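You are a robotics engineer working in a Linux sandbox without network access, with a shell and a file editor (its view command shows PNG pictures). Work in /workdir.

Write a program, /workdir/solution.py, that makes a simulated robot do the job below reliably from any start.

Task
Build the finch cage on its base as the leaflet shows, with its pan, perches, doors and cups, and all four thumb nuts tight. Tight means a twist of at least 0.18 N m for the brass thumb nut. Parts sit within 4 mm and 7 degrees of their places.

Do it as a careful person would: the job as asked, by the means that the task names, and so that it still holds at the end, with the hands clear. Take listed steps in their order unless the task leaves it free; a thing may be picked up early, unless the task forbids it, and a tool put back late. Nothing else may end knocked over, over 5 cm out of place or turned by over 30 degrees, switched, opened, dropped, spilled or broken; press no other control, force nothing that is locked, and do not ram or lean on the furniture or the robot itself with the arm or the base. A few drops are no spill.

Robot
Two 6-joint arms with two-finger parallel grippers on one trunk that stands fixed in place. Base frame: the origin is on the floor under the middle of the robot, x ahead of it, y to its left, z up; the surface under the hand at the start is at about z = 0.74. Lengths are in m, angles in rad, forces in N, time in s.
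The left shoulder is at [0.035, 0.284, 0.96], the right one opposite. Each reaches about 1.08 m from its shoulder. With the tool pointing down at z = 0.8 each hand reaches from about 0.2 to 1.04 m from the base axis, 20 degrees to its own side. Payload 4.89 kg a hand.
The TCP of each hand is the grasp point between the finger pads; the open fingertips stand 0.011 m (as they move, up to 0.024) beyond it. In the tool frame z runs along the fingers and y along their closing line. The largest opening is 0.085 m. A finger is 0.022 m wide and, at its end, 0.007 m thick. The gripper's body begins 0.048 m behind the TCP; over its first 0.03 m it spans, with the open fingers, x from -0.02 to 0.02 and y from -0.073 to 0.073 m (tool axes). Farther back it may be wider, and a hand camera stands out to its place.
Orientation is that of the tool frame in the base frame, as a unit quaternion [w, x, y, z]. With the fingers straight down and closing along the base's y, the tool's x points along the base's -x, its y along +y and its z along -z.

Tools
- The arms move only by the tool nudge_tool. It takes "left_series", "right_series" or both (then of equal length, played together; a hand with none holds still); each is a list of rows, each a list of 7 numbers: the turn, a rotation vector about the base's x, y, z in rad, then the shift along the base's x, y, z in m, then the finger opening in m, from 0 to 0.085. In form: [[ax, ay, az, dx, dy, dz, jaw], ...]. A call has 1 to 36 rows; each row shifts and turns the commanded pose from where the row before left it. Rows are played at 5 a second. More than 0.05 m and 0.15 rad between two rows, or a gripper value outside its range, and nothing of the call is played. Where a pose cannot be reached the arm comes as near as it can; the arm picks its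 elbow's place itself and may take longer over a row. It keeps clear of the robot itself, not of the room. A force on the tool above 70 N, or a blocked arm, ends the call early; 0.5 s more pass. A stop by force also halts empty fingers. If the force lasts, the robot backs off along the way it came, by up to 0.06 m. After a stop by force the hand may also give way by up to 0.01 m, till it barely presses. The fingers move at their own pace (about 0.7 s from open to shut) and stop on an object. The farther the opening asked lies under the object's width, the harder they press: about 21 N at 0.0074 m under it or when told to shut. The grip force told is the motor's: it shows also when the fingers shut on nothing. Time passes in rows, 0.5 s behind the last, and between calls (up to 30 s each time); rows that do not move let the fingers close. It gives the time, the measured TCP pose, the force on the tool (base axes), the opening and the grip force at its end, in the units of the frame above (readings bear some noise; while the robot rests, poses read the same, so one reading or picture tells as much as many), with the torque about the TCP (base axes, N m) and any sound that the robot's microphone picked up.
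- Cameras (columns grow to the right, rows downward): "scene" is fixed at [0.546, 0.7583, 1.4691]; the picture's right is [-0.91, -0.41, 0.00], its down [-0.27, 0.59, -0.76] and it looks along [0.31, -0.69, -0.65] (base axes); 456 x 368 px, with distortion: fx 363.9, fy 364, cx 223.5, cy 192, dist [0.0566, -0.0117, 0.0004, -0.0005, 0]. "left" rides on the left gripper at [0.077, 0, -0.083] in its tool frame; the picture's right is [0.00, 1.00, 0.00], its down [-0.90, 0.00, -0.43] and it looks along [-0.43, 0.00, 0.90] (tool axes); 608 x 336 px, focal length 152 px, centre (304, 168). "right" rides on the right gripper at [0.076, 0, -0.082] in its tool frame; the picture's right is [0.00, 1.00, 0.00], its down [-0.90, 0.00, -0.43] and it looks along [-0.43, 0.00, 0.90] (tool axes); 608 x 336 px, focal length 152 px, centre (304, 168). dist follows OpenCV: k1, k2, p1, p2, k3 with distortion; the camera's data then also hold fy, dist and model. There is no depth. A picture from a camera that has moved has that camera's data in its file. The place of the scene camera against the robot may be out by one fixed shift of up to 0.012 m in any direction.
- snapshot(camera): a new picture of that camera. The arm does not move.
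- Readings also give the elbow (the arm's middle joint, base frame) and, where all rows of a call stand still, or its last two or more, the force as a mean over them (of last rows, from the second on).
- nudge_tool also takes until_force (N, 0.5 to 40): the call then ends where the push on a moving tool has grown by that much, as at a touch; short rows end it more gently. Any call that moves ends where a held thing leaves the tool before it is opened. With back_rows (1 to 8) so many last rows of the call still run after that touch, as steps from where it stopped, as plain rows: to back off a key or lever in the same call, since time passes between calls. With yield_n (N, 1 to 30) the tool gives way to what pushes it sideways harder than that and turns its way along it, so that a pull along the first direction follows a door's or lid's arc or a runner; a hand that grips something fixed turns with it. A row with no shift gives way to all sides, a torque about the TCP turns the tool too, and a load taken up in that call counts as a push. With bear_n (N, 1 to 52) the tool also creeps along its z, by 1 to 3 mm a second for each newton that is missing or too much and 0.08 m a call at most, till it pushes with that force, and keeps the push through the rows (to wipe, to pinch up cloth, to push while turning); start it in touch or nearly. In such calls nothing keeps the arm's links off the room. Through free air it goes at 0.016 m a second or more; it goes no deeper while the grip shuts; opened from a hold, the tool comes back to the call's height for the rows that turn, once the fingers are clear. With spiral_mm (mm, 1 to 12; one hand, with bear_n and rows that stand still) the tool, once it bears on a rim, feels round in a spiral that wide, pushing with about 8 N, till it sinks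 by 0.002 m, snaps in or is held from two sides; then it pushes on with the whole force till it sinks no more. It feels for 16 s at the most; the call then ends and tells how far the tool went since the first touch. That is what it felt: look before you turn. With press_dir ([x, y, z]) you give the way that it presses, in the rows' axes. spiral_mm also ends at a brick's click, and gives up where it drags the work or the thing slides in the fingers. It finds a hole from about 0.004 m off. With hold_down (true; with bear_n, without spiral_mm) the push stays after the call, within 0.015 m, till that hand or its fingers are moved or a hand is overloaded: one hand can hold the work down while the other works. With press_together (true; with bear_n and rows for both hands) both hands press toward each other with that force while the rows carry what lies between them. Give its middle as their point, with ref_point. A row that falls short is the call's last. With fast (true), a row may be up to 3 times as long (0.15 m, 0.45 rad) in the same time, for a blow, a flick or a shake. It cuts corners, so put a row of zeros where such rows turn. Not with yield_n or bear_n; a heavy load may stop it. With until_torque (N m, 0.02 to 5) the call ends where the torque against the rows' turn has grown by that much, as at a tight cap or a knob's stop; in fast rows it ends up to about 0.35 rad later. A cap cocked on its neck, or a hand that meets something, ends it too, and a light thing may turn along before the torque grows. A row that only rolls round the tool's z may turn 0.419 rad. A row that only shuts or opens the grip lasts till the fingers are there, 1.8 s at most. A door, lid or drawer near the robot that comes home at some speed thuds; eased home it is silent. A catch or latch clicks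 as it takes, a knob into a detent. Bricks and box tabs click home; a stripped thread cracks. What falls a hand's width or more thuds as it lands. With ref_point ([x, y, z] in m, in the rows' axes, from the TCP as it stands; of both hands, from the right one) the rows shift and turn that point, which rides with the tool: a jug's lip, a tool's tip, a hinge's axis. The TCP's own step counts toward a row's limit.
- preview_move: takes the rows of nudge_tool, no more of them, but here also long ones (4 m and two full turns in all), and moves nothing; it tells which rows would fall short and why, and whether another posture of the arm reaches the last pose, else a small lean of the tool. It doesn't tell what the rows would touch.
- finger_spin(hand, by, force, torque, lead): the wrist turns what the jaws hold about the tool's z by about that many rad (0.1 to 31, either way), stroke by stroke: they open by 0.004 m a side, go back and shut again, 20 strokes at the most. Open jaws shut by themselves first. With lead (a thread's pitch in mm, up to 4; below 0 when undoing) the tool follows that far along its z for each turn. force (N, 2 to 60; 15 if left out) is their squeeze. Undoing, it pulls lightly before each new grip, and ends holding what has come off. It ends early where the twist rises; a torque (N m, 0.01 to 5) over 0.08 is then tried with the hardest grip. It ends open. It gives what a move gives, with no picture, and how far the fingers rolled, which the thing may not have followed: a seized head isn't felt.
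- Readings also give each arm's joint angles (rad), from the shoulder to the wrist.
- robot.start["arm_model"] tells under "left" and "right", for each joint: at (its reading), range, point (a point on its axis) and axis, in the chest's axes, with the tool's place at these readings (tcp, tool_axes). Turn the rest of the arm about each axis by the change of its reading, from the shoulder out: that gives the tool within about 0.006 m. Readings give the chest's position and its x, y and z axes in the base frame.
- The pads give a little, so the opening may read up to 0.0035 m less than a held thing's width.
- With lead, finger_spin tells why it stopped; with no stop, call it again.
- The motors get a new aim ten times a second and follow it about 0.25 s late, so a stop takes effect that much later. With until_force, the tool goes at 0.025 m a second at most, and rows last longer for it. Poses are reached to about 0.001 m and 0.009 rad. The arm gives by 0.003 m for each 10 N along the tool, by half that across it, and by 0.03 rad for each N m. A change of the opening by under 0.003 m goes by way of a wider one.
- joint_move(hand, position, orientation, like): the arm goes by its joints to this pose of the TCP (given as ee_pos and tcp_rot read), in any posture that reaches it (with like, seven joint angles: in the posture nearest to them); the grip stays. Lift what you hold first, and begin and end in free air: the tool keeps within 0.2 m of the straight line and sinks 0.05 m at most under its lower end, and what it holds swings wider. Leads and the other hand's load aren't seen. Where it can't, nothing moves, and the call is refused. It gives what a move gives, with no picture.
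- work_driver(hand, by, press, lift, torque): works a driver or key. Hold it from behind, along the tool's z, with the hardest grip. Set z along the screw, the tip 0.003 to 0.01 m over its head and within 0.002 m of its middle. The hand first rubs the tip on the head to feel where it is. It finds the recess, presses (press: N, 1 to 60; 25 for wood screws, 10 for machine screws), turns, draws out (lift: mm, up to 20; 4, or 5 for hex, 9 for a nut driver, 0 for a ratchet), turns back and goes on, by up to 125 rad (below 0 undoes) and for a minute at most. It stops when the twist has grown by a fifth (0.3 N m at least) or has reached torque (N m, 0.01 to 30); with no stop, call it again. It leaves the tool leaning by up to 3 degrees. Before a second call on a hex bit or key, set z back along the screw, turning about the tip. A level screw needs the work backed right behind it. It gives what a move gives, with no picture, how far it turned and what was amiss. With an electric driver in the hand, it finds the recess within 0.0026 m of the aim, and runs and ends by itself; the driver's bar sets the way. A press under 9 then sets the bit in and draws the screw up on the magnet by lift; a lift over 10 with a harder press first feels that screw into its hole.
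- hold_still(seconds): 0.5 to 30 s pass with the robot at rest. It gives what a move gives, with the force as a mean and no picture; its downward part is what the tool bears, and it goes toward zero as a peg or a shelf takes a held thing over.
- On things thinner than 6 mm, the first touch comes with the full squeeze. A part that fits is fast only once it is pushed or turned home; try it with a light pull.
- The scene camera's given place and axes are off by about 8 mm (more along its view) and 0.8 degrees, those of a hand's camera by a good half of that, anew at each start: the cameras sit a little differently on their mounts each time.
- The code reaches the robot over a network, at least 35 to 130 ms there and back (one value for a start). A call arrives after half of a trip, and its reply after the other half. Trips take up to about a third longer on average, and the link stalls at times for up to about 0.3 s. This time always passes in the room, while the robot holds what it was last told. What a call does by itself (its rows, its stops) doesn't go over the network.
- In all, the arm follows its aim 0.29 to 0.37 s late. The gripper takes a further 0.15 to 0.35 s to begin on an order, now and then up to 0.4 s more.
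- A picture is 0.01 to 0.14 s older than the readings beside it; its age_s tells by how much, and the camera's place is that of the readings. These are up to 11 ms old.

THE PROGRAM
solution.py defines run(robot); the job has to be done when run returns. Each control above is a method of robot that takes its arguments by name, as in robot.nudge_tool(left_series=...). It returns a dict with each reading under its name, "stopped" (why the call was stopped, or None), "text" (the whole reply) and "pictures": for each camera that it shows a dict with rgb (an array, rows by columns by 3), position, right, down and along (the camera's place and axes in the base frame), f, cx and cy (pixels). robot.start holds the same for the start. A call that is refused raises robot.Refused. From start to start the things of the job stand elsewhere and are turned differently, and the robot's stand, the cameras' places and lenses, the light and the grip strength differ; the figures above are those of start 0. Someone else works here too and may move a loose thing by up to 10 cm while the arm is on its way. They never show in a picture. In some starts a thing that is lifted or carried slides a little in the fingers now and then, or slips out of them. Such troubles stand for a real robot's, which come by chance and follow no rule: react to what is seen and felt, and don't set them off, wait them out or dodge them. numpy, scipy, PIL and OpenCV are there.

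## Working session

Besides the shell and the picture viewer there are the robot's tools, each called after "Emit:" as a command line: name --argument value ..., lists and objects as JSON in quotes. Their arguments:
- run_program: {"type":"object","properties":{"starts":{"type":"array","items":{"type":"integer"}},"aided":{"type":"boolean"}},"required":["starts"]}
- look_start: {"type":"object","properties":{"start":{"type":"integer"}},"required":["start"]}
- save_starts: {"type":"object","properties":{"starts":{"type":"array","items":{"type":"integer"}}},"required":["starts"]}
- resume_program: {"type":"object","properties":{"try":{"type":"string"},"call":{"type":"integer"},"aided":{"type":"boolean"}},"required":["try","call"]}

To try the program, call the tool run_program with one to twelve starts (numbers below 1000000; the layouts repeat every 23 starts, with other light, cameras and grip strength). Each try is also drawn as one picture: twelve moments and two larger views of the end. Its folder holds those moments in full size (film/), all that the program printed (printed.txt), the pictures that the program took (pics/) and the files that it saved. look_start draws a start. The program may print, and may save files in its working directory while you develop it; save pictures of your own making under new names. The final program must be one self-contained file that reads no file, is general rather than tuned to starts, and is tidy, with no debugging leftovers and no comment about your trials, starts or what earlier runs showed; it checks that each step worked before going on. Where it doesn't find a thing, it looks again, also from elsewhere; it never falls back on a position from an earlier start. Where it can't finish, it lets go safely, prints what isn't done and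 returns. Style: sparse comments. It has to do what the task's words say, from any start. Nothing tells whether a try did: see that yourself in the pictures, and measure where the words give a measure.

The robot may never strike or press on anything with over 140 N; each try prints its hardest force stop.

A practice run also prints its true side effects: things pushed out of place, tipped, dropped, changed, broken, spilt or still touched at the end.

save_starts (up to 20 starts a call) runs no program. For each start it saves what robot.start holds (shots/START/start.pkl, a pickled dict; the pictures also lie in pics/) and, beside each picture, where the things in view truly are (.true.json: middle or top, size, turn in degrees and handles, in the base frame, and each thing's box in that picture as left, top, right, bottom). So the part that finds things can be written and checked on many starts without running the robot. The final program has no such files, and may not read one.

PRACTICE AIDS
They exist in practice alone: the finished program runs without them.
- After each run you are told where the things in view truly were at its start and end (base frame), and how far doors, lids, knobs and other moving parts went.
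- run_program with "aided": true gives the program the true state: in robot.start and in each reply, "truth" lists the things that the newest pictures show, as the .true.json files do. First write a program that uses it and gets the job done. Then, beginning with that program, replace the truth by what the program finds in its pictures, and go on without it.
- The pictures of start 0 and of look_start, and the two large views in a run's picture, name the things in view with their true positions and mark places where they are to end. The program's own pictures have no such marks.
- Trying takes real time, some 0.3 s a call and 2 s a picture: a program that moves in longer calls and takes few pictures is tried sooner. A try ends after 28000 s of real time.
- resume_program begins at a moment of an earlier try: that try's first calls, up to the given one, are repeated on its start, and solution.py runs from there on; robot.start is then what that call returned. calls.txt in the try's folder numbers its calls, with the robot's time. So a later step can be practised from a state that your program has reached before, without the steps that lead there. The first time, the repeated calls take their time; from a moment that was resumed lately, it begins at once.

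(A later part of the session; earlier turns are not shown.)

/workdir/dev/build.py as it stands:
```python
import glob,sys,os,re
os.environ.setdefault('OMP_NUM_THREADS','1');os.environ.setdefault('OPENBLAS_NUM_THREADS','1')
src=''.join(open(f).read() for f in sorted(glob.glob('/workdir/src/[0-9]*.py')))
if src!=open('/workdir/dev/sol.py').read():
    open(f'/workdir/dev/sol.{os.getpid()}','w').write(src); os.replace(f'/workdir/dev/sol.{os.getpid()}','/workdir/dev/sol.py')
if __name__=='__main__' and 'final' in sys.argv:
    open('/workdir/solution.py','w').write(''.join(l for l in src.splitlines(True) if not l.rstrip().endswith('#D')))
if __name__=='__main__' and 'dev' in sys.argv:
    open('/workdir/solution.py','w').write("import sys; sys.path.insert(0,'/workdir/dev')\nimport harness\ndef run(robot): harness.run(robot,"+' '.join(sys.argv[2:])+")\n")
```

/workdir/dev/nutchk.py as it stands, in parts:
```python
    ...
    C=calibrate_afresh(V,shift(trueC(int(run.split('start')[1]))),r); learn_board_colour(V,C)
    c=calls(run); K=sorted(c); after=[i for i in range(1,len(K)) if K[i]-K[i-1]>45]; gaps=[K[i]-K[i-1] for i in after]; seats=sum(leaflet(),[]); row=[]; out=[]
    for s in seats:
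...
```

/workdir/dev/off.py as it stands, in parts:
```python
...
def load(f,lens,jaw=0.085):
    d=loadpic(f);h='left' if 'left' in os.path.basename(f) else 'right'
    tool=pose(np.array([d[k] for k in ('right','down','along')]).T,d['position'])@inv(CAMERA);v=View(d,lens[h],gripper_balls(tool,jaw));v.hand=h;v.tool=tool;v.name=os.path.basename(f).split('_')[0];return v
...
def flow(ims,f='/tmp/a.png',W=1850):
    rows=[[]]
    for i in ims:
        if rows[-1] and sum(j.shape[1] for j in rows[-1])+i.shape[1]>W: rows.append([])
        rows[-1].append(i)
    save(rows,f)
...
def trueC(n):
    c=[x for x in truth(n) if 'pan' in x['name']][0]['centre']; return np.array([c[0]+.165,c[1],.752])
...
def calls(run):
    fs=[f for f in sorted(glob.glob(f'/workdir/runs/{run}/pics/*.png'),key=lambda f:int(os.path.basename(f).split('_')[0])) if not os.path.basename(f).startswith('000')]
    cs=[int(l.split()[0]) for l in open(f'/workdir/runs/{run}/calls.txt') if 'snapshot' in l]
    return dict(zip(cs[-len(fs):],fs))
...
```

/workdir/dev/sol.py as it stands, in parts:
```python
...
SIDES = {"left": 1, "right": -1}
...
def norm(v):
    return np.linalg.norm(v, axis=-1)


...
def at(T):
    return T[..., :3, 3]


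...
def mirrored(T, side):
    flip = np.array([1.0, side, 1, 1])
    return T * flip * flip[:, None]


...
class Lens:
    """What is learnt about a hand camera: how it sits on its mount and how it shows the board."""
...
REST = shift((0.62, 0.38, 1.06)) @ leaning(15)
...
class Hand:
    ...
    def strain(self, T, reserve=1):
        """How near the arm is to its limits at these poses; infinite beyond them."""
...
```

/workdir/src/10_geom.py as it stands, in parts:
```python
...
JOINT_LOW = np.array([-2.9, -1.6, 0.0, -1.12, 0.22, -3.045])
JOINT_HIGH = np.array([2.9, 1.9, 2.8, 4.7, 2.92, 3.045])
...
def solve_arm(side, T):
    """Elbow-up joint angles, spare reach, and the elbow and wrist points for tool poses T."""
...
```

```bash
cd /workdir/dev; sed -i 's/K\[i\]-K\[i-1\]>45/K[i]-K[i-1]>30/' nutchk.py; python3 nutchk.py 028_start{98,122,152,178}; grep -h -E "sweep|tight at|twist" ../runs/02[123]*/log.txt | grep -B2 -A1 twist | cut -c1-100 | head -70
```

```text
028_start98 | [74, 92, 41, 37] | rear left 0.59[-0.1, -0.3, -0.2] | rear right 0.64[-0.6, 0.5, -1.4] | front left 0.65[0.7, -0.1, -1.8] | front right 0.69[-0.3, 0.2, -0.3]
028_start122 | [67, 58, 38, 37] | rear left 0.64[0.3, 0.7, -0.8] | rear right 0.71[-0.4, 0.5, -0.7] | front left 0.68[0.9, 0.1, 0.1] | front right 0.78[0.3, 0.5, -0.7]
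028_start152 | [58, 76, 38, 37] | rear left 0.72[1.4, 1.1, -0.9] | rear right 0.63[0.1, -0.3, -0.7] | front left 0.73[0.8, 0.6, -1.0] | front right 0.63[0.2, 0.4, -1.1]
028_start178 | [58, 67, 37, 38] | rear left 0.71[1.3, 0.7, -0.4] | rear right 0.65[0.1, -0.2, -0.2] | front left 0.71[0.8, 0.9, -0.6] | front right 0.69[0.4, -0.0, -0.7]
553 sweep right 20 [-0.0 0.5 -0.9]
607 twist 0.28 True 12.78 [-2.0 -2.0 -1.0]
608 twist 0.22 True 0.23 [-3.0 -6.0 2.0]
608 tight at -0.43
--
498 tight at 4.33
522 sweep left 44 [-0.0 0.0 -1.0]
549 twist 0.30 True 18.09 [1.0 5.0 -18.0]
550 tight at 0.27
--
570 tight at 4.33
594 sweep left 44 [0.0 -0.0 -1.0]
621 twist 0.30 True 8.57 [0.0 1.0 -13.0]
622 tight at 0.27
```

View /tmp/a.png

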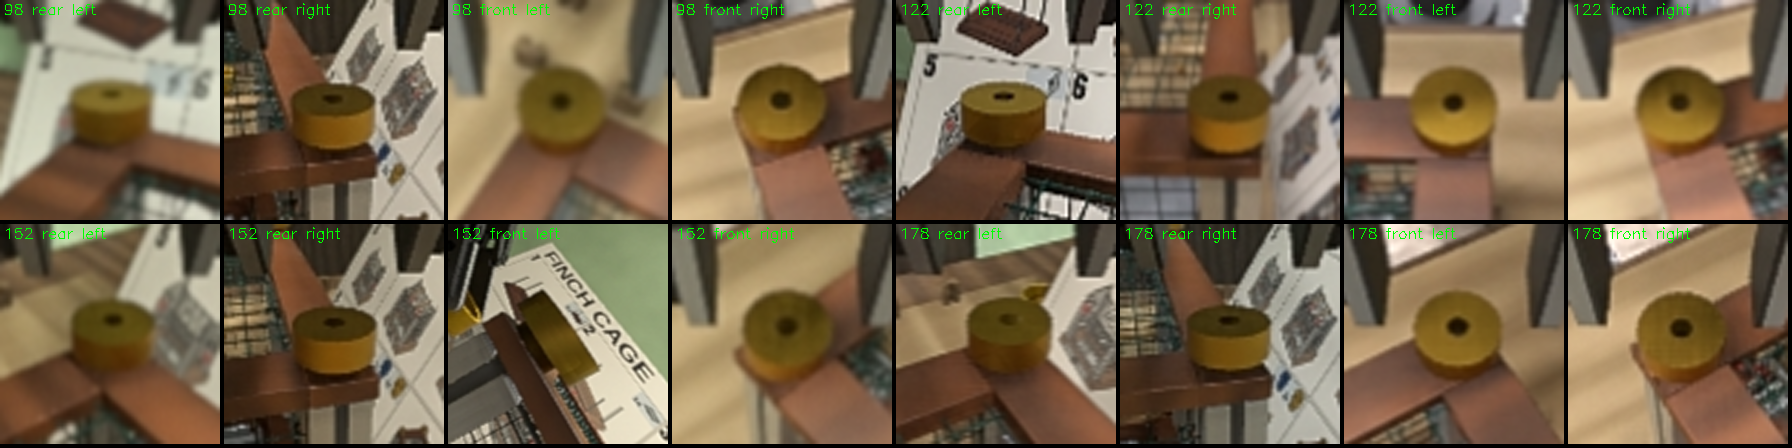

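```bash
cd /workdir/dev; cat > seq.py <<E
# python3 seq.py RUN a b [scale]: the pictures of calls a..b with the tool's place in the cage frame
from off import *
run,a,b=sys.argv[1],int(sys.argv[2]),int(sys.argv[3]); c=calls(run); L={h:Lens() for h in SIDES}; C=trueC(int(run.split('start')[1])); ims=[]
s=float(sys.argv[4]) if len(sys.argv)>4 else 1
t={int(l.split()[0]):l.split()[1] for l in open(f'/workdir/runs/{run}/calls.txt')}
for k in sorted(c):
    if a<=k<=b:
        v=load(c[k],L); p=((at(v.tool)-C)*1e3).round().astype(int)
        if norm(at(v.tool)-at(mirrored(REST,SIDES[v.hand])))<.02: continue
        im=cv2.resize(v.rgb[110:310,204:404,::-1][::-1,::-1],None,fx=s,fy=s).copy()
        for col,th in (((0,0,0),3),((0,255,0),1)):
            cv2.putText(im,f'{k}{v.hand[0]} {t[k]}',(2,12),0,.45,col,th); cv2.putText(im,str(p.tolist()),(2,26),0,.42,col,th)
        ims.append(im)
flow(ims,W=1850)
E
python3 seq.py 028_start98 640 892
```

```text
(no output)
```

View /tmp/a.png

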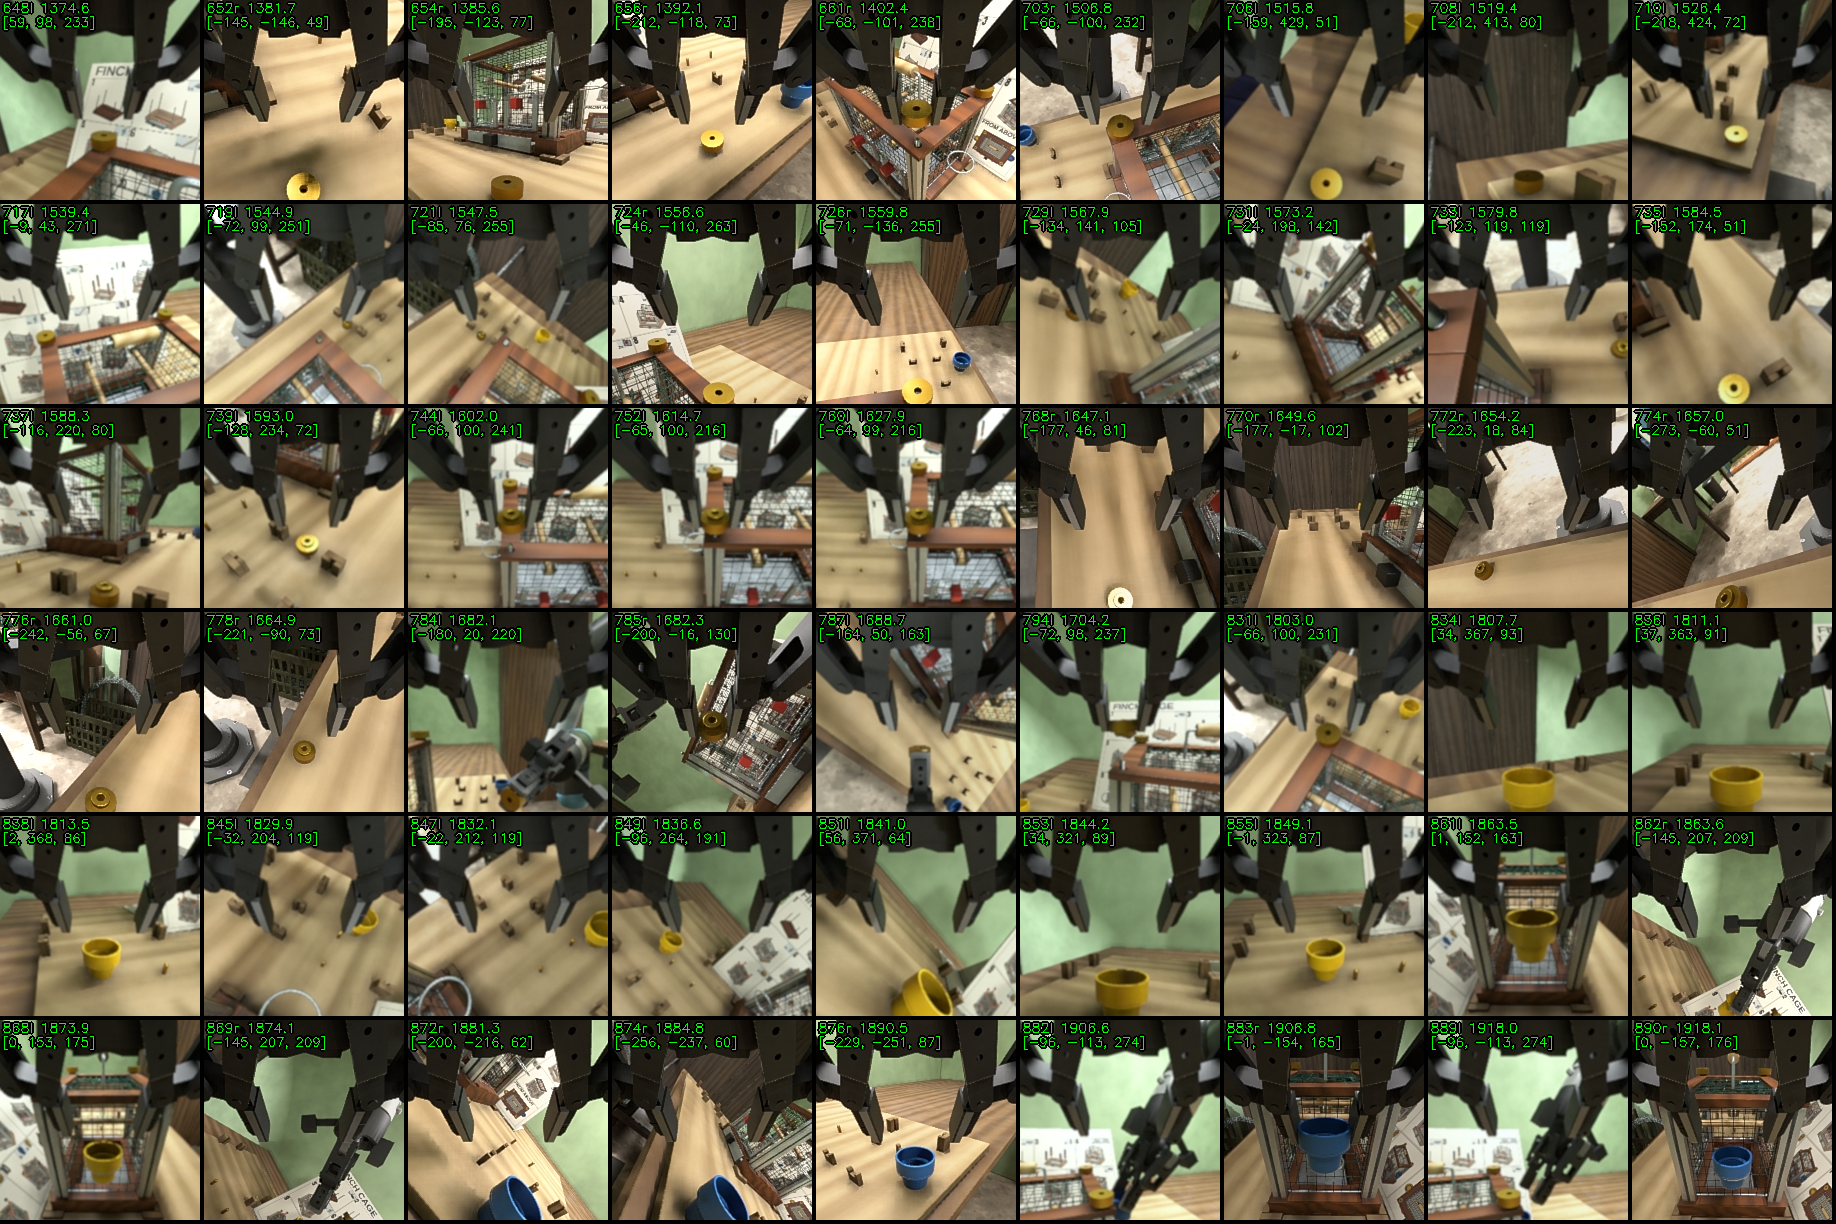

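Emit:
run_program --starts '[205,238,265,292]'

```text
start 205: the program ran to its end; ended at 1877 s after 942 calls; force stops 0; side effects: none; picture: runs/029_start205/film.png
truly, at the start (base frame, m): zinc sand pan middle [0.695, 0.1, 0.763], turned -90.0 degrees; grooved post middle [0.865, 0.325, 0.824], turned -90.0 degrees; grooved post middle [0.865, -0.125, 0.824], turned -90.0 degrees; grooved post middle [0.865, 0.387, 0.824], turned -90.0 degrees; grooved post middle [0.865, -0.187, 0.824], turned -90.0 degrees; cage front middle [0.953, 0.433, 0.821], turned -90.0 degrees; cage back middle [1.021, 0.433, 0.821], turned 90.0 degrees; ringed cage end middle [0.753, 0.583, 0.758], turned -46.0 degrees; yellow seed cup middle [0.676, 0.43, 0.771], turned 88.0 degrees; sliding mesh door middle [0.638, 0.336, 0.763], turned -24.0 degrees; wooden perch middle [0.704, -0.165, 0.769], turned 0.0 degrees; ringed cage end middle [0.771, -0.372, 0.76], turned -73.0 degrees; blue water cup middle [0.842, -0.29, 0.771], turned 104.0 degrees; sliding mesh door middle [0.853, 0.472, 0.76], turned 104.0 degrees; wooden perch middle [0.769, -0.165, 0.769], turned 0.0 degrees; cage roof middle [1.005, -0.282, 0.776], turned 100.0 degrees
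truly, at the end (base frame, m): zinc sand pan middle [0.826, 0.101, 0.769], turned -90.0 degrees; grooved post middle [0.924, 0.2, 0.854], turned 180.0 degrees; grooved post middle [0.925, 0.001, 0.854], turned -1.0 degrees; grooved post middle [0.795, 0.2, 0.854], turned -90.0 degrees; grooved post middle [0.795, 0.001, 0.854], turned -90.0 degrees; cage front middle [0.796, 0.101, 0.855], turned -90.0 degrees; cage back middle [0.918, 0.101, 0.855], turned 90.0 degrees; ringed cage end middle [0.86, 0.224, 0.855], turned 180.0 degrees; yellow seed cup middle [0.859, 0.228, 0.86], turned 78.0 degrees; sliding mesh door middle [0.781, 0.056, 0.821], turned -90.0 degrees; wooden perch middle [0.858, 0.146, 0.883], turned 90.0 degrees; ringed cage end middle [0.859, -0.023, 0.855], turned 0.0 degrees; blue water cup middle [0.86, -0.025, 0.86], turned -162.0 degrees; sliding mesh door middle [0.781, 0.147, 0.821], turned -90.0 degrees; wooden perch middle [0.858, 0.057, 0.883], turned -90.0 degrees; cage roof middle [0.859, 0.1, 0.95], turned 90.0 degrees
Trying again: the left door would not go in.
Trying again: the right door would not go in.
Trying again: the fingers did not get hold of the thumb nut.
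The cage is built and its nuts are tight.

start 238: the program ran to its end; ended at 320 s after 199 calls; force stops 0; side effects: fc post1 is still touched; picture: runs/029_start238/film.png
truly, at the start (base frame, m): zinc sand pan middle [0.695, 0.05, 0.763], turned -90.0 degrees; grooved post middle [0.865, 0.275, 0.824], turned -90.0 degrees; grooved post middle [0.865, -0.175, 0.824], turned -90.0 degrees; grooved post middle [0.865, 0.337, 0.824], turned -90.0 degrees; grooved post middle [0.865, -0.237, 0.824], turned -90.0 degrees; cage front middle [0.953, 0.383, 0.821], turned -90.0 degrees; cage back middle [1.021, 0.383, 0.821], turned 90.0 degrees; ringed cage end middle [0.703, 0.426, 0.773], turned 147.0 degrees; yellow seed cup middle [1.084, 0.412, 0.771], turned 65.0 degrees; sliding mesh door middle [0.634, 0.3, 0.763], turned -42.0 degrees; wooden perch middle [0.704, -0.215, 0.769], turned 0.0 degrees; ringed cage end middle [0.876, -0.466, 0.758], turned 5.0 degrees; blue water cup middle [0.827, -0.302, 0.771], turned -99.0 degrees; sliding mesh door middle [0.649, 0.37, 0.76], turned -28.0 degrees; wooden perch middle [0.769, -0.215, 0.769], turned 0.0 degrees; cage roof middle [1.077, -0.282, 0.776], turned -18.0 degrees
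truly, at the end (base frame, m): zinc sand pan middle [0.829, 0.05, 0.769], turned -90.0 degrees; grooved post middle [0.925, 0.151, 0.854], turned 180.0 degrees; grooved post middle [0.926, -0.048, 1.029], turned 1.0 degrees; grooved post middle [0.865, 0.337, 0.824], turned -90.0 degrees; grooved post middle [0.865, -0.237, 0.824], turned -90.0 degrees; cage front middle [0.953, 0.383, 0.821], turned -90.0 degrees; cage back middle [1.021, 0.383, 0.821], turned 90.0 degrees; ringed cage end middle [0.703, 0.426, 0.773], turned 146.0 degrees; yellow seed cup middle [1.084, 0.412, 0.771], turned 65.0 degrees; sliding mesh door middle [0.634, 0.3, 0.763], turned -42.0 degrees; wooden perch middle [0.704, -0.215, 0.769], turned 0.0 degrees; ringed cage end middle [0.876, -0.466, 0.758], turned 5.0 degrees; blue water cup middle [0.827, -0.302, 0.771], turned -99.0 degrees; sliding mesh door middle [0.649, 0.37, 0.76], turned -28.0 degrees; wooden perch middle [0.769, -0.215, 0.769], turned 0.0 degrees; cage roof middle [1.077, -0.282, 0.776], turned -18.0 degrees
Trying again: the right hand has no free way.
Trying again: the right hand has no free way.
Trying again: the right hand has no free way.
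Trying again: the right hand has no free way.
Trying again: the right hand has no free way.
Trying again: the right hand has no free way.
Trying again: the right hand has no free way.
Giving up: the right hand has no free way.
While withdrawing: the right hand has no free way.
Not done: rear right post, front left post, front right post, back, front, left end, right end, left perch, right perch, left door, right door, roof, rear left thumb nut, rear right thumb nut, front left thumb nut, front right thumb nut, yellow cup, blue cup.

start 265: the program ran to its end; ended at 508 s after 238 calls; force stops 0; side effects: none; picture: runs/029_start265/film.png
truly, at the start (base frame, m): zinc sand pan middle [0.695, -0.05, 0.763], turned -90.0 degrees; grooved post middle [0.865, 0.175, 0.824], turned -90.0 degrees; grooved post middle [0.865, -0.275, 0.824], turned -90.0 degrees; grooved post middle [0.865, 0.237, 0.824], turned -90.0 degrees; grooved post middle [0.865, -0.337, 0.824], turned -90.0 degrees; cage front middle [0.953, 0.283, 0.821], turned -90.0 degrees; cage back middle [1.021, 0.283, 0.821], turned 90.0 degrees; ringed cage end middle [0.773, 0.332, 0.772], turned -143.0 degrees; yellow seed cup middle [0.851, 0.113, 0.771], turned 58.0 degrees; sliding mesh door middle [0.779, 0.219, 0.763], turned 164.0 degrees; wooden perch middle [0.704, -0.315, 0.769], turned 0.0 degrees; ringed cage end middle [0.75, -0.466, 0.77], turned 93.0 degrees; blue water cup middle [0.896, -0.467, 0.771], turned -22.0 degrees; sliding mesh door middle [0.641, 0.209, 0.763], turned -121.0 degrees; wooden perch middle [0.769, -0.315, 0.769], turned 0.0 degrees; cage roof middle [1.08, -0.405, 0.776], turned -164.0 degrees
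truly, at the end (base frame, m): zinc sand pan middle [0.829, -0.051, 0.769], turned -90.0 degrees; grooved post middle [0.924, 0.05, 0.854], turned -1.0 degrees; grooved post middle [0.925, -0.151, 0.854], turned 0.0 degrees; grooved post middle [0.795, 0.05, 0.854], turned -90.0 degrees; grooved post middle [0.796, -0.151, 0.854], turned -90.0 degrees; cage front middle [0.953, 0.283, 0.821], turned -90.0 degrees; cage back middle [0.647, -0.174, 0.772], turned 98.0 degrees; ringed cage end middle [0.773, 0.332, 0.772], turned -143.0 degrees; yellow seed cup middle [0.851, 0.113, 0.771], turned 58.0 degrees; sliding mesh door middle [0.779, 0.219, 0.763], turned 164.0 degrees; wooden perch middle [0.714, -0.319, 0.765], turned -38.0 degrees; ringed cage end middle [0.75, -0.466, 0.77], turned 93.0 degrees; blue water cup middle [0.896, -0.467, 0.771], turned -22.0 degrees; sliding mesh door middle [0.641, 0.209, 0.763], turned -121.0 degrees; wooden perch middle [0.769, -0.315, 0.769], turned 0.0 degrees; cage roof middle [1.08, -0.405, 0.776], turned -164.0 degrees
Trying again: the back hangs askew in the fingers.
Trying again: the fingers did not get hold of the back.
Trying again: the fingers did not get hold of the back.
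Trying again: the fingers did not get hold of the back.
Trying again: the fingers did not get hold of the back.
Giving up: the fingers did not get hold of the back.
Not done: back, front, left end, right end, left perch, right perch, left door, right door, roof, rear left thumb nut, rear right thumb nut, front left thumb nut, front right thumb nut, yellow cup, blue cup.

start 292: the program ran to its end; ended at 1551 s after 722 calls; force stops 0; side effects: none; picture: runs/029_start292/film.png
truly, at the start (base frame, m): zinc sand pan middle [0.695, -0.1, 0.763], turned -90.0 degrees; grooved post middle [0.865, 0.125, 0.824], turned -90.0 degrees; grooved post middle [0.865, -0.325, 0.824], turned -90.0 degrees; grooved post middle [0.865, 0.187, 0.824], turned -90.0 degrees; grooved post middle [0.865, -0.387, 0.824], turned -90.0 degrees; cage front middle [0.953, 0.233, 0.821], turned -90.0 degrees; cage back middle [1.021, 0.233, 0.821], turned 90.0 degrees; ringed cage end middle [0.659, 0.328, 0.768], turned -3.0 degrees; yellow seed cup middle [0.833, 0.339, 0.771], turned -52.0 degrees; sliding mesh door middle [0.804, 0.204, 0.76], turned -22.0 degrees; wooden perch middle [0.704, -0.365, 0.769], turned 0.0 degrees; ringed cage end middle [0.728, -0.621, 0.758], turned 7.0 degrees; blue water cup middle [0.632, -0.272, 0.771], turned -150.0 degrees; sliding mesh door middle [0.743, 0.092, 0.763], turned -172.0 degrees; wooden perch middle [0.769, -0.365, 0.769], turned 0.0 degrees; cage roof middle [1.064, -0.413, 0.776], turned 3.0 degrees
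truly, at the end (base frame, m): zinc sand pan middle [0.828, -0.101, 0.769], turned -90.0 degrees; grooved post middle [0.925, -0.001, 0.854], turned -180.0 degrees; grooved post middle [0.925, -0.2, 0.854], turned 0.0 degrees; grooved post middle [0.795, 0.0, 0.854], turned -90.0 degrees; grooved post middle [0.795, -0.199, 0.854], turned -90.0 degrees; cage front middle [0.796, -0.099, 0.855], turned -90.0 degrees; cage back middle [0.918, -0.1, 0.855], turned 90.0 degrees; ringed cage end middle [0.861, 0.023, 0.855], turned 180.0 degrees; yellow seed cup middle [0.86, 0.026, 0.86], turned -141.0 degrees; sliding mesh door middle [0.78, -0.145, 0.822], turned -90.0 degrees; wooden perch middle [0.857, -0.054, 0.883], turned -90.0 degrees; ringed cage end middle [0.861, -0.223, 0.855], turned 0.0 degrees; blue water cup middle [0.86, -0.227, 0.86], turned 160.0 degrees; sliding mesh door middle [0.78, -0.054, 0.822], turned -90.0 degrees; wooden perch middle [0.857, -0.144, 0.883], turned -90.0 degrees; cage roof middle [0.86, -0.101, 0.95], turned 90.0 degrees
Trying again: the post slipped out of the fingers.
The cage is built and its nuts are tight.
```

```bash
cd /workdir/dev; awk '$1>95{printf "%s:%s%s ",$1,$2,substr($4,1,1)}' ../runs/029_start238/calls.txt; python3 seq.py 029_start238 100 200 1.3
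```

```text
96:192.5n 97:196.4n 98:196.5s 99:202.5n 100:202.6s 101:207.7n 102:207.8s 103:210.8n 104:212.1n 105:213.8n 106:218.0n 107:221.8n 108:221.8s 109:221.9s 110:224.2n 111:228.7n 112:232.7n 113:234.4n 114:237.5n 115:237.5s 116:237.6s 117:239.6n 118:240.6n 119:241.5n 120:242.4n 121:242.5s 122:242.5s 123:244.2n 124:245.1n 125:246.1n 126:246.1s 127:246.2s 128:247.8n 129:248.7n 130:249.7n 131:250.6n 132:250.6s 133:250.7s 134:252.4n 135:253.3n 136:254.2n 137:254.2s 138:254.3s 139:255.9n 140:256.9n 141:257.8n 142:257.8s 143:257.9s 144:259.6n 145:260.5n 146:261.4n 147:262.4n 148:262.4s 149:262.5s 150:264.2n 151:265.2n 152:266.1n 153:266.1s 154:266.2s 155:267.8n 156:268.7n 157:269.7n 158:270.6n 159:270.6s 160:270.7s 161:272.4n 162:273.3n 163:274.2n 164:275.1n 165:275.2s 166:275.2s 167:276.8n 168:277.8n 169:278.7n 170:279.6n 171:279.6s 172:279.7s 173:281.3n 174:282.2n 175:283.2n 176:283.2s 177:283.3s 178:285.0n 179:285.9n 180:286.8n 181:287.8n 182:287.8s 183:287.9s 184:289.5n 185:290.4n 186:291.4n 187:292.3n 188:292.3s 189:292.4s 190:294.1n 191:298.1n 192:301.2n 193:304.0n 194:306.9n 195:309.7n 196:312.5n 197:315.3n 198:318.2n 199:320.3n 
```

View /tmp/a.png

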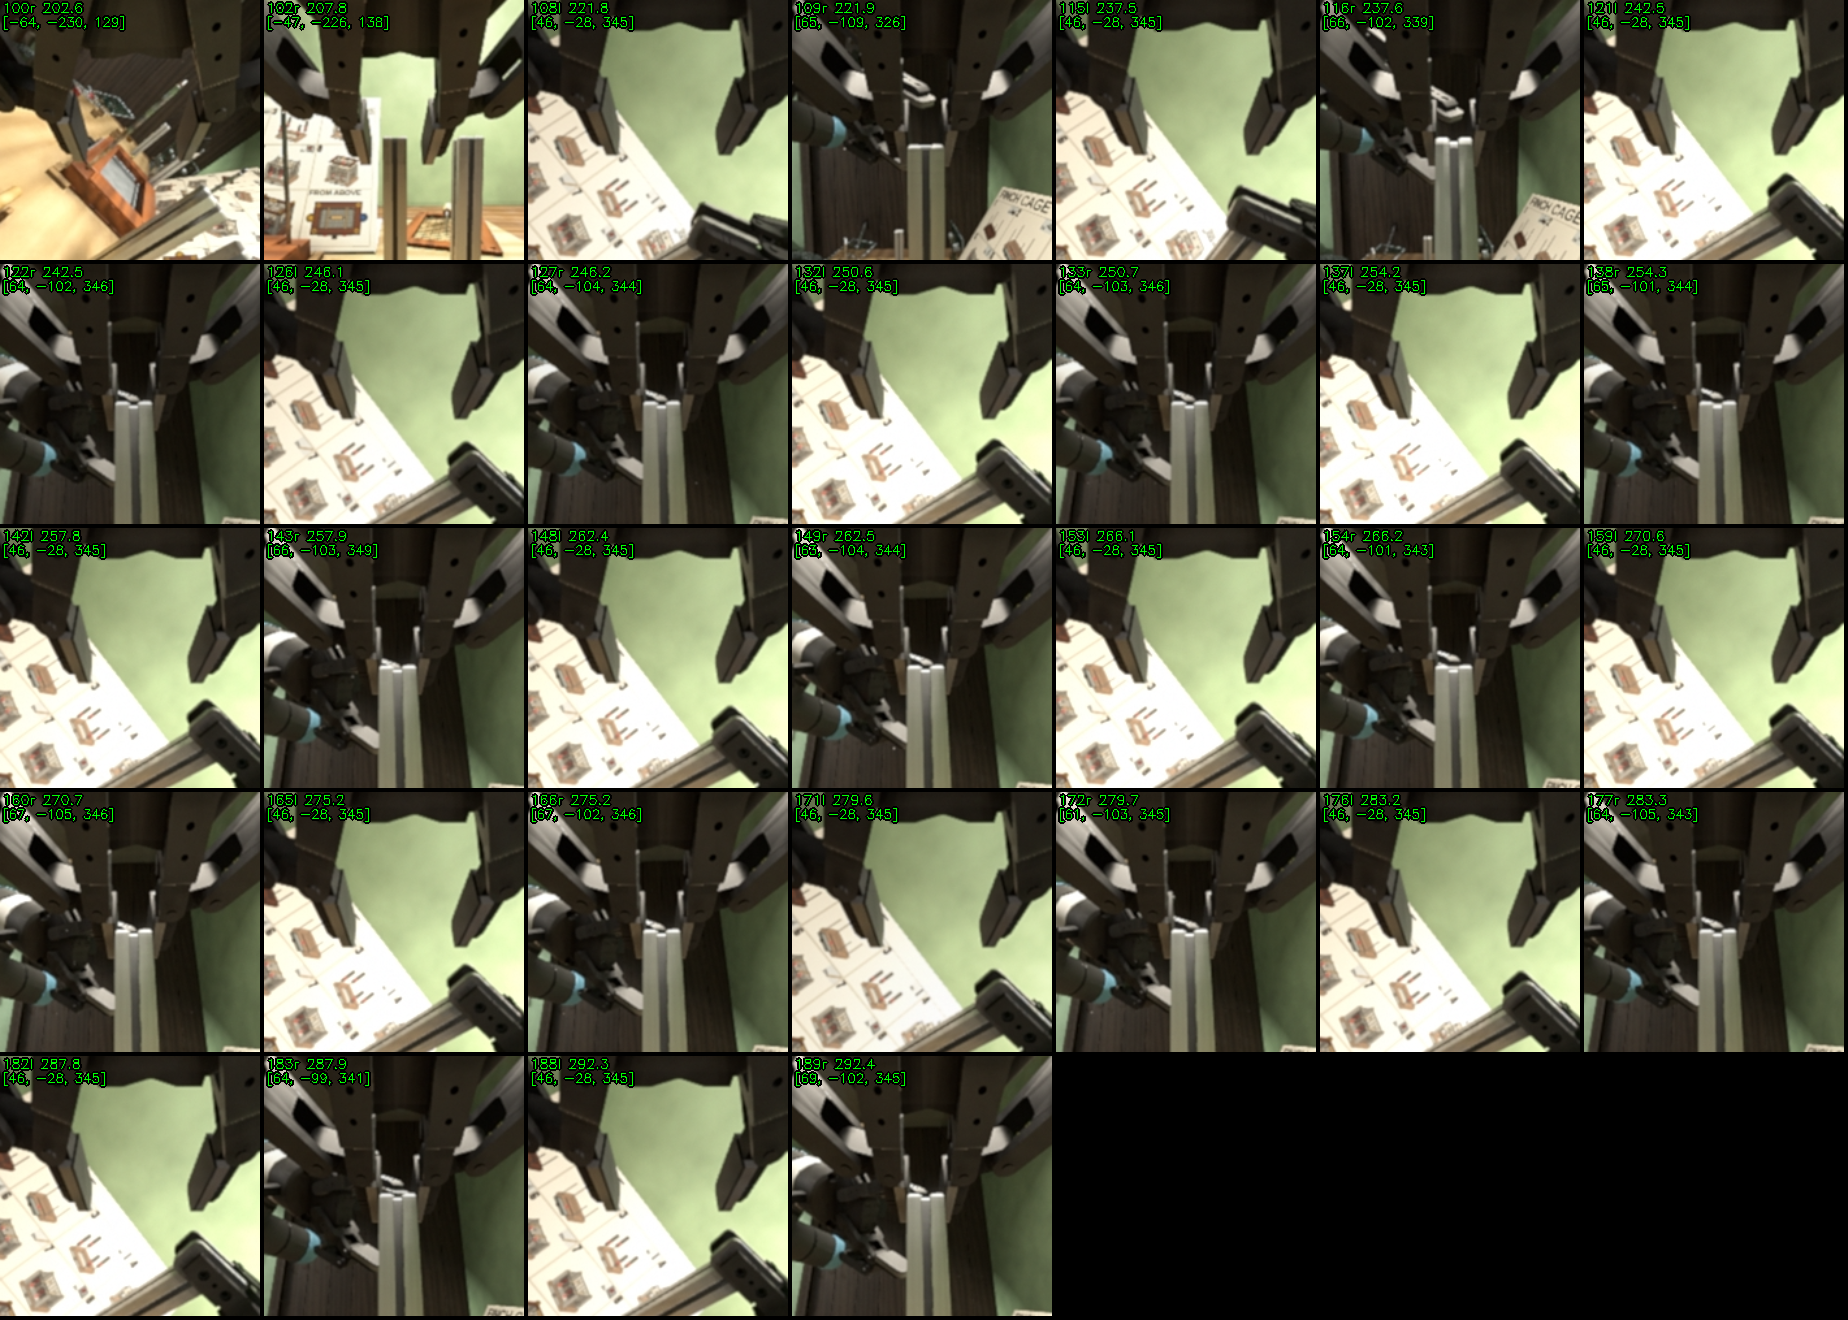

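```bash
cd /workdir/dev; sed -n '/the robot.s body/,$p' ../src/10_geom.py; python3 - <<E
from tchk import *
run='029_start238'; c=calls(run); L={h:Lens() for h in SIDES}; C=trueC(238); h=Hand('right')
for k in (102,109,116,122,127,143,166,189):
    T=load(c[k],L).tool; q,sp,j=solve_arm(-1,T); print(k,(at(T)-C)*1e3,T[:3,2],T[:3,0],q,round(sp*1e3),h.strain(T,0),np.minimum(q-JOINT_LOW,JOINT_HIGH-q))
E
sed -n '/^def post_grips/,/^def /p' ../src/41_grips.py; sed -n 1,32p ../src/41_grips.py
```

```text
# ---------------------------------------------------------------- the robot's body

SHOULDER = np.array([0.06, 0.42, 0.96])
UPPER_ARM, FOREARM, WRIST_SIDE, WRIST_OUT, WRIST_TO_TCP = 0.425, 0.392, 0.134, 0.1, 0.242
JOINT_LOW = np.array([-2.9, -1.6, 0.0, -1.12, 0.22, -3.045])
JOINT_HIGH = np.array([2.9, 1.9, 2.8, 4.7, 2.92, 3.045])
CAMERA = pose(np.array([[0, 1, 0], [-0.9025, 0, -0.4307], [-0.4307, 0, 0.9025]]).T, (0.077, 0, -0.083))


def solve_arm(side, T):
    """Elbow-up joint angles, spare reach, and the elbow and wrist points for tool poses T."""
    flip = np.array([1.0, side, 1])
    R = T[..., :3, :3] * flip * flip[:, None]
    wrist = at(T) * flip - SHOULDER - WRIST_TO_TCP * R[..., 2]
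    span = np.maximum(np.hypot(wrist[..., 0], wrist[..., 1]), WRIST_SIDE)
    pan = np.arctan2(wrist[..., 1], wrist[..., 0]) + np.arcsin(WRIST_SIDE / span)
    out = np.stack([np.cos(pan), np.sin(pan), 0 * pan], -1)
    across = np.cross(Z, out)
    B = np.stack([out, across, np.broadcast_to(Z, out.shape)], -2) @ R @ DOWN[:3, :3]
    pitch = np.arctan2(B[..., 0, 2], B[..., 2, 2])
    inner = wrist + WRIST_SIDE * across - WRIST_OUT * (
        np.cos(pitch)[..., None] * out - np.sin(pitch)[..., None] * Z)
    dist = norm(inner)
    bend = np.arccos(np.clip((dist**2 - UPPER_ARM**2 - FOREARM**2) / (2 * UPPER_ARM * FOREARM), -1, 1))
    lift = np.arctan2((inner * out).sum(-1), inner[..., 2]) - np.arctan2(
        FOREARM * np.sin(bend), UPPER_ARM + FOREARM * np.cos(bend))
    elbow = UPPER_ARM * (np.sin(lift)[..., None] * out + np.cos(lift)[..., None] * Z)
    q = np.stack([-pan, lift, bend, lift + bend - pitch, np.arccos(np.clip(B[..., 1, 2], -1, 1)),
                  np.arctan2(B[..., 1, 0], B[..., 1, 1])], -1)
    points = np.stack([elbow, inner, inner - WRIST_SIDE * across, wrist], -2)
    return q, UPPER_ARM + FOREARM - dist, (points + SHOULDER) * flip


def tool_pose(side, q):
    pan, lift, bend, nod, swing, roll = np.moveaxis(q, -1, 0) / DEG
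    T = (shift(SHOULDER) @ rot(Z, -pan) @ rot(Y, lift) @ shift(UPPER_ARM * Z) @ rot(Y, bend) @ shift(FOREARM * Z)
         @ rot(Y, -nod) @ shift((WRIST_OUT, -WRIST_SIDE, 0)) @ rot(X, swing - 90) @ shift(-WRIST_TO_TCP * Z)
         @ rot(Z, roll) @ DOWN)
    return mirrored(T, side)


def fingertip(jaw):
    """How far the fingertips stand beyond the TCP."""
    return np.sqrt(0.057**2 - (jaw / 2 - 0.0054) ** 2) - 0.0325


@functools.cache
def hand_balls(jaw):
    """The gripper and its camera as balls (x, y, z, radius) in the tool frame; pads first."""
    h, tip = jaw / 2 / MM, fingertip(jaw) / MM
    pads = [(x, s * (h + 3.8), tip - z, 3.8) for s in (1, -1) for x in (-7.8, 0, 7.8)
            for z in (3.2, 10, 17, 24, 31)]
    crank = np.array([55 + h / 6, -63 - h * 0.56])
    knuckle = np.array([h + 25.5, tip - 51])
    links = [(x, h + 8, tip - 42, 8) for x in (-11, 0, 11)]
    links += [(x, h + 17, tip - 46, 7.5) for x in (-6, 6)]
    links += [(x, *(knuckle + t * (crank - knuckle)), 8) for x in (-6, 6) for t in (0, 0.33, 0.66, 1)]
    links += [(x, (h + 21) / 2, (tip - 122) / 2, 10) for x in (-10, 10)]
    links += [(x, -y, z, r) for x, y, z, r in links]
    body = [(0, 20, -88, 31), (0, -20, -88, 31), (0, 0, -112, 43), (0, 0, -145, 43), (0, 0, -180, 44),
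            (0, 0, -215, 46), (0, 0, -255, 50), (54, 0, -111, 13), (80, 0, -98.5, 22)]
    return np.array(pads + links + body) * MM


PAD_BALLS = 30
ARM_MIX = np.array([[1 - t, t, 0, 0] for t in np.linspace(0, 1, 8)]
                   + [[0, 1.2, -0.2, 0], [0, 0.5, 0.5, 0], [0, 0, 1.15, -0.15], [0, 0, 0.55, 0.45]])
ARM_RADII = np.array([0.07] + [0.06] * 6 + [0.07] * 2 + [0.058] * 3)


def moved_balls(T, balls):
    centres = carry(T, balls[..., :3])
    return np.concatenate([centres, np.broadcast_to(balls[..., 3:], centres.shape[:-1] + (1,))], -1)


def gripper_balls(T, jaws):
    sizes, index = np.unique(np.round(jaws, 4), return_inverse=True)
    return moved_balls(T, np.array([hand_balls(jaw) for jaw in sizes])[index.reshape(np.shape(jaws))])


def arm_balls(side, T):
    centres = ARM_MIX @ solve_arm(side, T)[2]
    return np.concatenate([centres, np.broadcast_to(ARM_RADII[:, None], centres.shape[:-1] + (1,))], -1)
102 [ -47.02 -225.51  137.57] [ 0.87 -0.   -0.5 ] [-0.5  -0.   -0.87] [0.2  0.82 1.73 3.59 1.75 0.1 ] 286 0.04994767147568316 [2.7  1.08 1.07 1.11 1.17 2.95]
109 [  65.3  -108.89  325.73] [ 0.    0.87 -0.5 ] [ 0.   -0.5  -0.87] [ 0.02  1.1   0.37  1.5   0.53 -1.53] 14 0.40683864213971077 [2.88 0.8  0.37 2.62 0.31 1.51]
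116 [  65.94 -102.    338.96] [-0.01  0.87 -0.5 ] [ 0.   -0.5  -0.87] [ 0.03  1.14  0.26  1.43  0.52 -1.53] 7 0.7374078928221287 [2.87 0.76 0.26 2.55 0.3  1.51]
122 [  63.62 -101.52  346.42] [-0.01  0.99 -0.15] [-0.   -0.15 -0.99] [-0.01  1.08  0.53  1.51  0.15 -1.67] 29 inf [ 2.89  0.82  0.53  2.63 -0.07  1.38]
127 [  64.12 -104.21  344.28] [-0.02  0.99 -0.15] [-0.   -0.15 -0.99] [-0.01  1.09  0.49  1.41  0.16 -1.74] 25 inf [ 2.89  0.81  0.49  2.53 -0.06  1.3 ]
143 [  66.49 -102.53  348.76] [-0.02  0.99 -0.15] [-0.   -0.15 -0.99] [-0.01  1.12  0.43  1.34  0.15 -1.77] 19 inf [ 2.89  0.78  0.43  2.46 -0.07  1.27]
166 [  67.17 -101.54  346.32] [-0.03  0.99 -0.15] [-0.   -0.15 -0.99] [-0.01  1.14  0.38  1.28  0.16 -1.81] 15 inf [ 2.89  0.76  0.38  2.4  -0.06  1.24]
189 [  68.54 -102.06  344.89] [-0.01  0.99 -0.14] [-0.   -0.14 -0.99] [-0.01  1.11  0.47  1.44  0.15 -1.71] 23 inf [ 2.89  0.79  0.47  2.56 -0.07  1.34]
def post_grips():
    swings = [0, *range(15, 51, 5), *range(60, 136, 15)]
    return [pinches(z * Z, -Z, Y, 20, swings, best=35, cost=abs(z - 110) / 60, floor=False, firm=z > 80)
            for z in (25, 95, 110, 125, 135)] + [
        pinches((-8, 0, z), -X, Y, 20, range(-60, 46, 15), best=-45, cost=0.5, firm=z > 80) for z in (25, 95, 125)]


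def bracket_grips():


# ---------------------------------------------------------------- ways to hold the parts

PAD = 11  # half the side of the square at a pad's tip
APPROACH = 0.05
NUT_WIDTH = 0.0256
GRIP = np.dtype([("tool", float, (4, 4)), ("held", float, (4, 4)), ("width", float), ("opening", float),
                 ("cost", float), ("firm", bool), ("flat", bool)])


def pinches(point, down, closing, width, swings, best=0, cost=0, gaps=(7, 3.5), skews=(0,), floor=True, firm=True,
            flat=True):
    """Grips that come along `down`, swung about the closing line. With floor, the pads end at the
    point; without, they are centred on it. A skewed grip straightens the part as it lifts, from
    `tool` to `held`. Only firm grips serve for building; in flat ones the part cannot rock."""
    swing, flip, gap, skew = grid(swings, (0, 180), gaps, skews).T
    reach = PAD * (abs(np.sin(swing * DEG)) + abs(np.cos(swing * DEG))) * floor
    grips = np.zeros(len(swing), GRIP)
    grips["held"] = (shift((point - reach[:, None] * down) * MM) @ rot(closing, swing) @ pose(tool_axes(down, closing))
                     @ rot(Z, flip) @ mm(0, 0, PAD + 3 * (not floor) - fingertip(width * MM) / MM))
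    grips["tool"] = about((point - 6 * down) * MM, rot(np.cross(down, closing), skew)) @ grips["held"]
    grips["width"], grips["opening"], grips["firm"], grips["flat"] = width * MM, (width + 2 * gap) * MM, firm, flat
    grips["cost"] = cost + ((swing - best) / 60) ** 2 + (skew / 22) ** 2 + 0.15 * (gaps[0] - gap)
    return grips


def edge_pinches(width, height):
    grips = []
    for inward, half, length in ((-Z, height / 2, width), (Z, height / 2, width),
                                 (X, width / 2, height), (-X, width / 2, height)):
        for along in (-0.33, 0, 0.33):
```

```bash
cd /workdir/dev; awk '$1>150{printf "%s:%s%s ",$1,$2,substr($4,1,1)}' ../runs/029_start265/calls.txt; sed -i 's/v.rgb\[110:310,204:404,::-1\]/(v.rgb[40:336,124:484,::-1] if len(sys.argv)>5 else v.rgb[110:310,204:404,::-1])/' seq.py; python3 seq.py 029_start265 152 240 1 wide
```

```text
151:329.9n 152:330.0s 153:330.1s 154:332.3n 155:333.2n 156:337.6n 157:344.3n 158:345.6n 159:347.3n 160:347.4s 161:347.5s 162:351.0n 163:354.1n 164:354.2s 165:356.8n 166:356.9s 167:360.4n 168:360.5s 169:363.8n 170:365.1n 171:366.8n 172:370.9n 173:374.4n 174:374.6s 175:374.7s 176:377.5n 177:380.8n 178:386.5n 179:389.9n 180:390.0s 181:390.2s 182:395.5n 183:395.6s 184:399.3n 185:400.8n 186:402.5n 187:404.2n 188:408.2n 189:411.4n 190:414.8n 191:414.9s 192:415.0s 193:419.1n 194:419.2s 195:422.4n 196:423.9n 197:426.9n 198:428.2n 199:431.6n 200:431.7s 201:431.8s 202:435.3n 203:435.4s 204:438.6n 205:439.9n 206:442.9n 207:444.3n 208:447.8n 209:447.9s 210:448.0s 211:451.5n 212:451.6s 213:454.8n 214:456.3n 215:459.3n 216:460.7n 217:464.0n 218:464.1s 219:464.2s 220:468.0n 221:468.1s 222:471.2n 223:472.8n 224:475.8n 225:477.1n 226:480.4n 227:480.5s 228:480.6s 229:484.5n 230:484.6s 231:487.9n 232:489.4n 233:494.5n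 234:497.3n 235:498.6n 236:500.3n 237:504.6n 238:507.5n 
```

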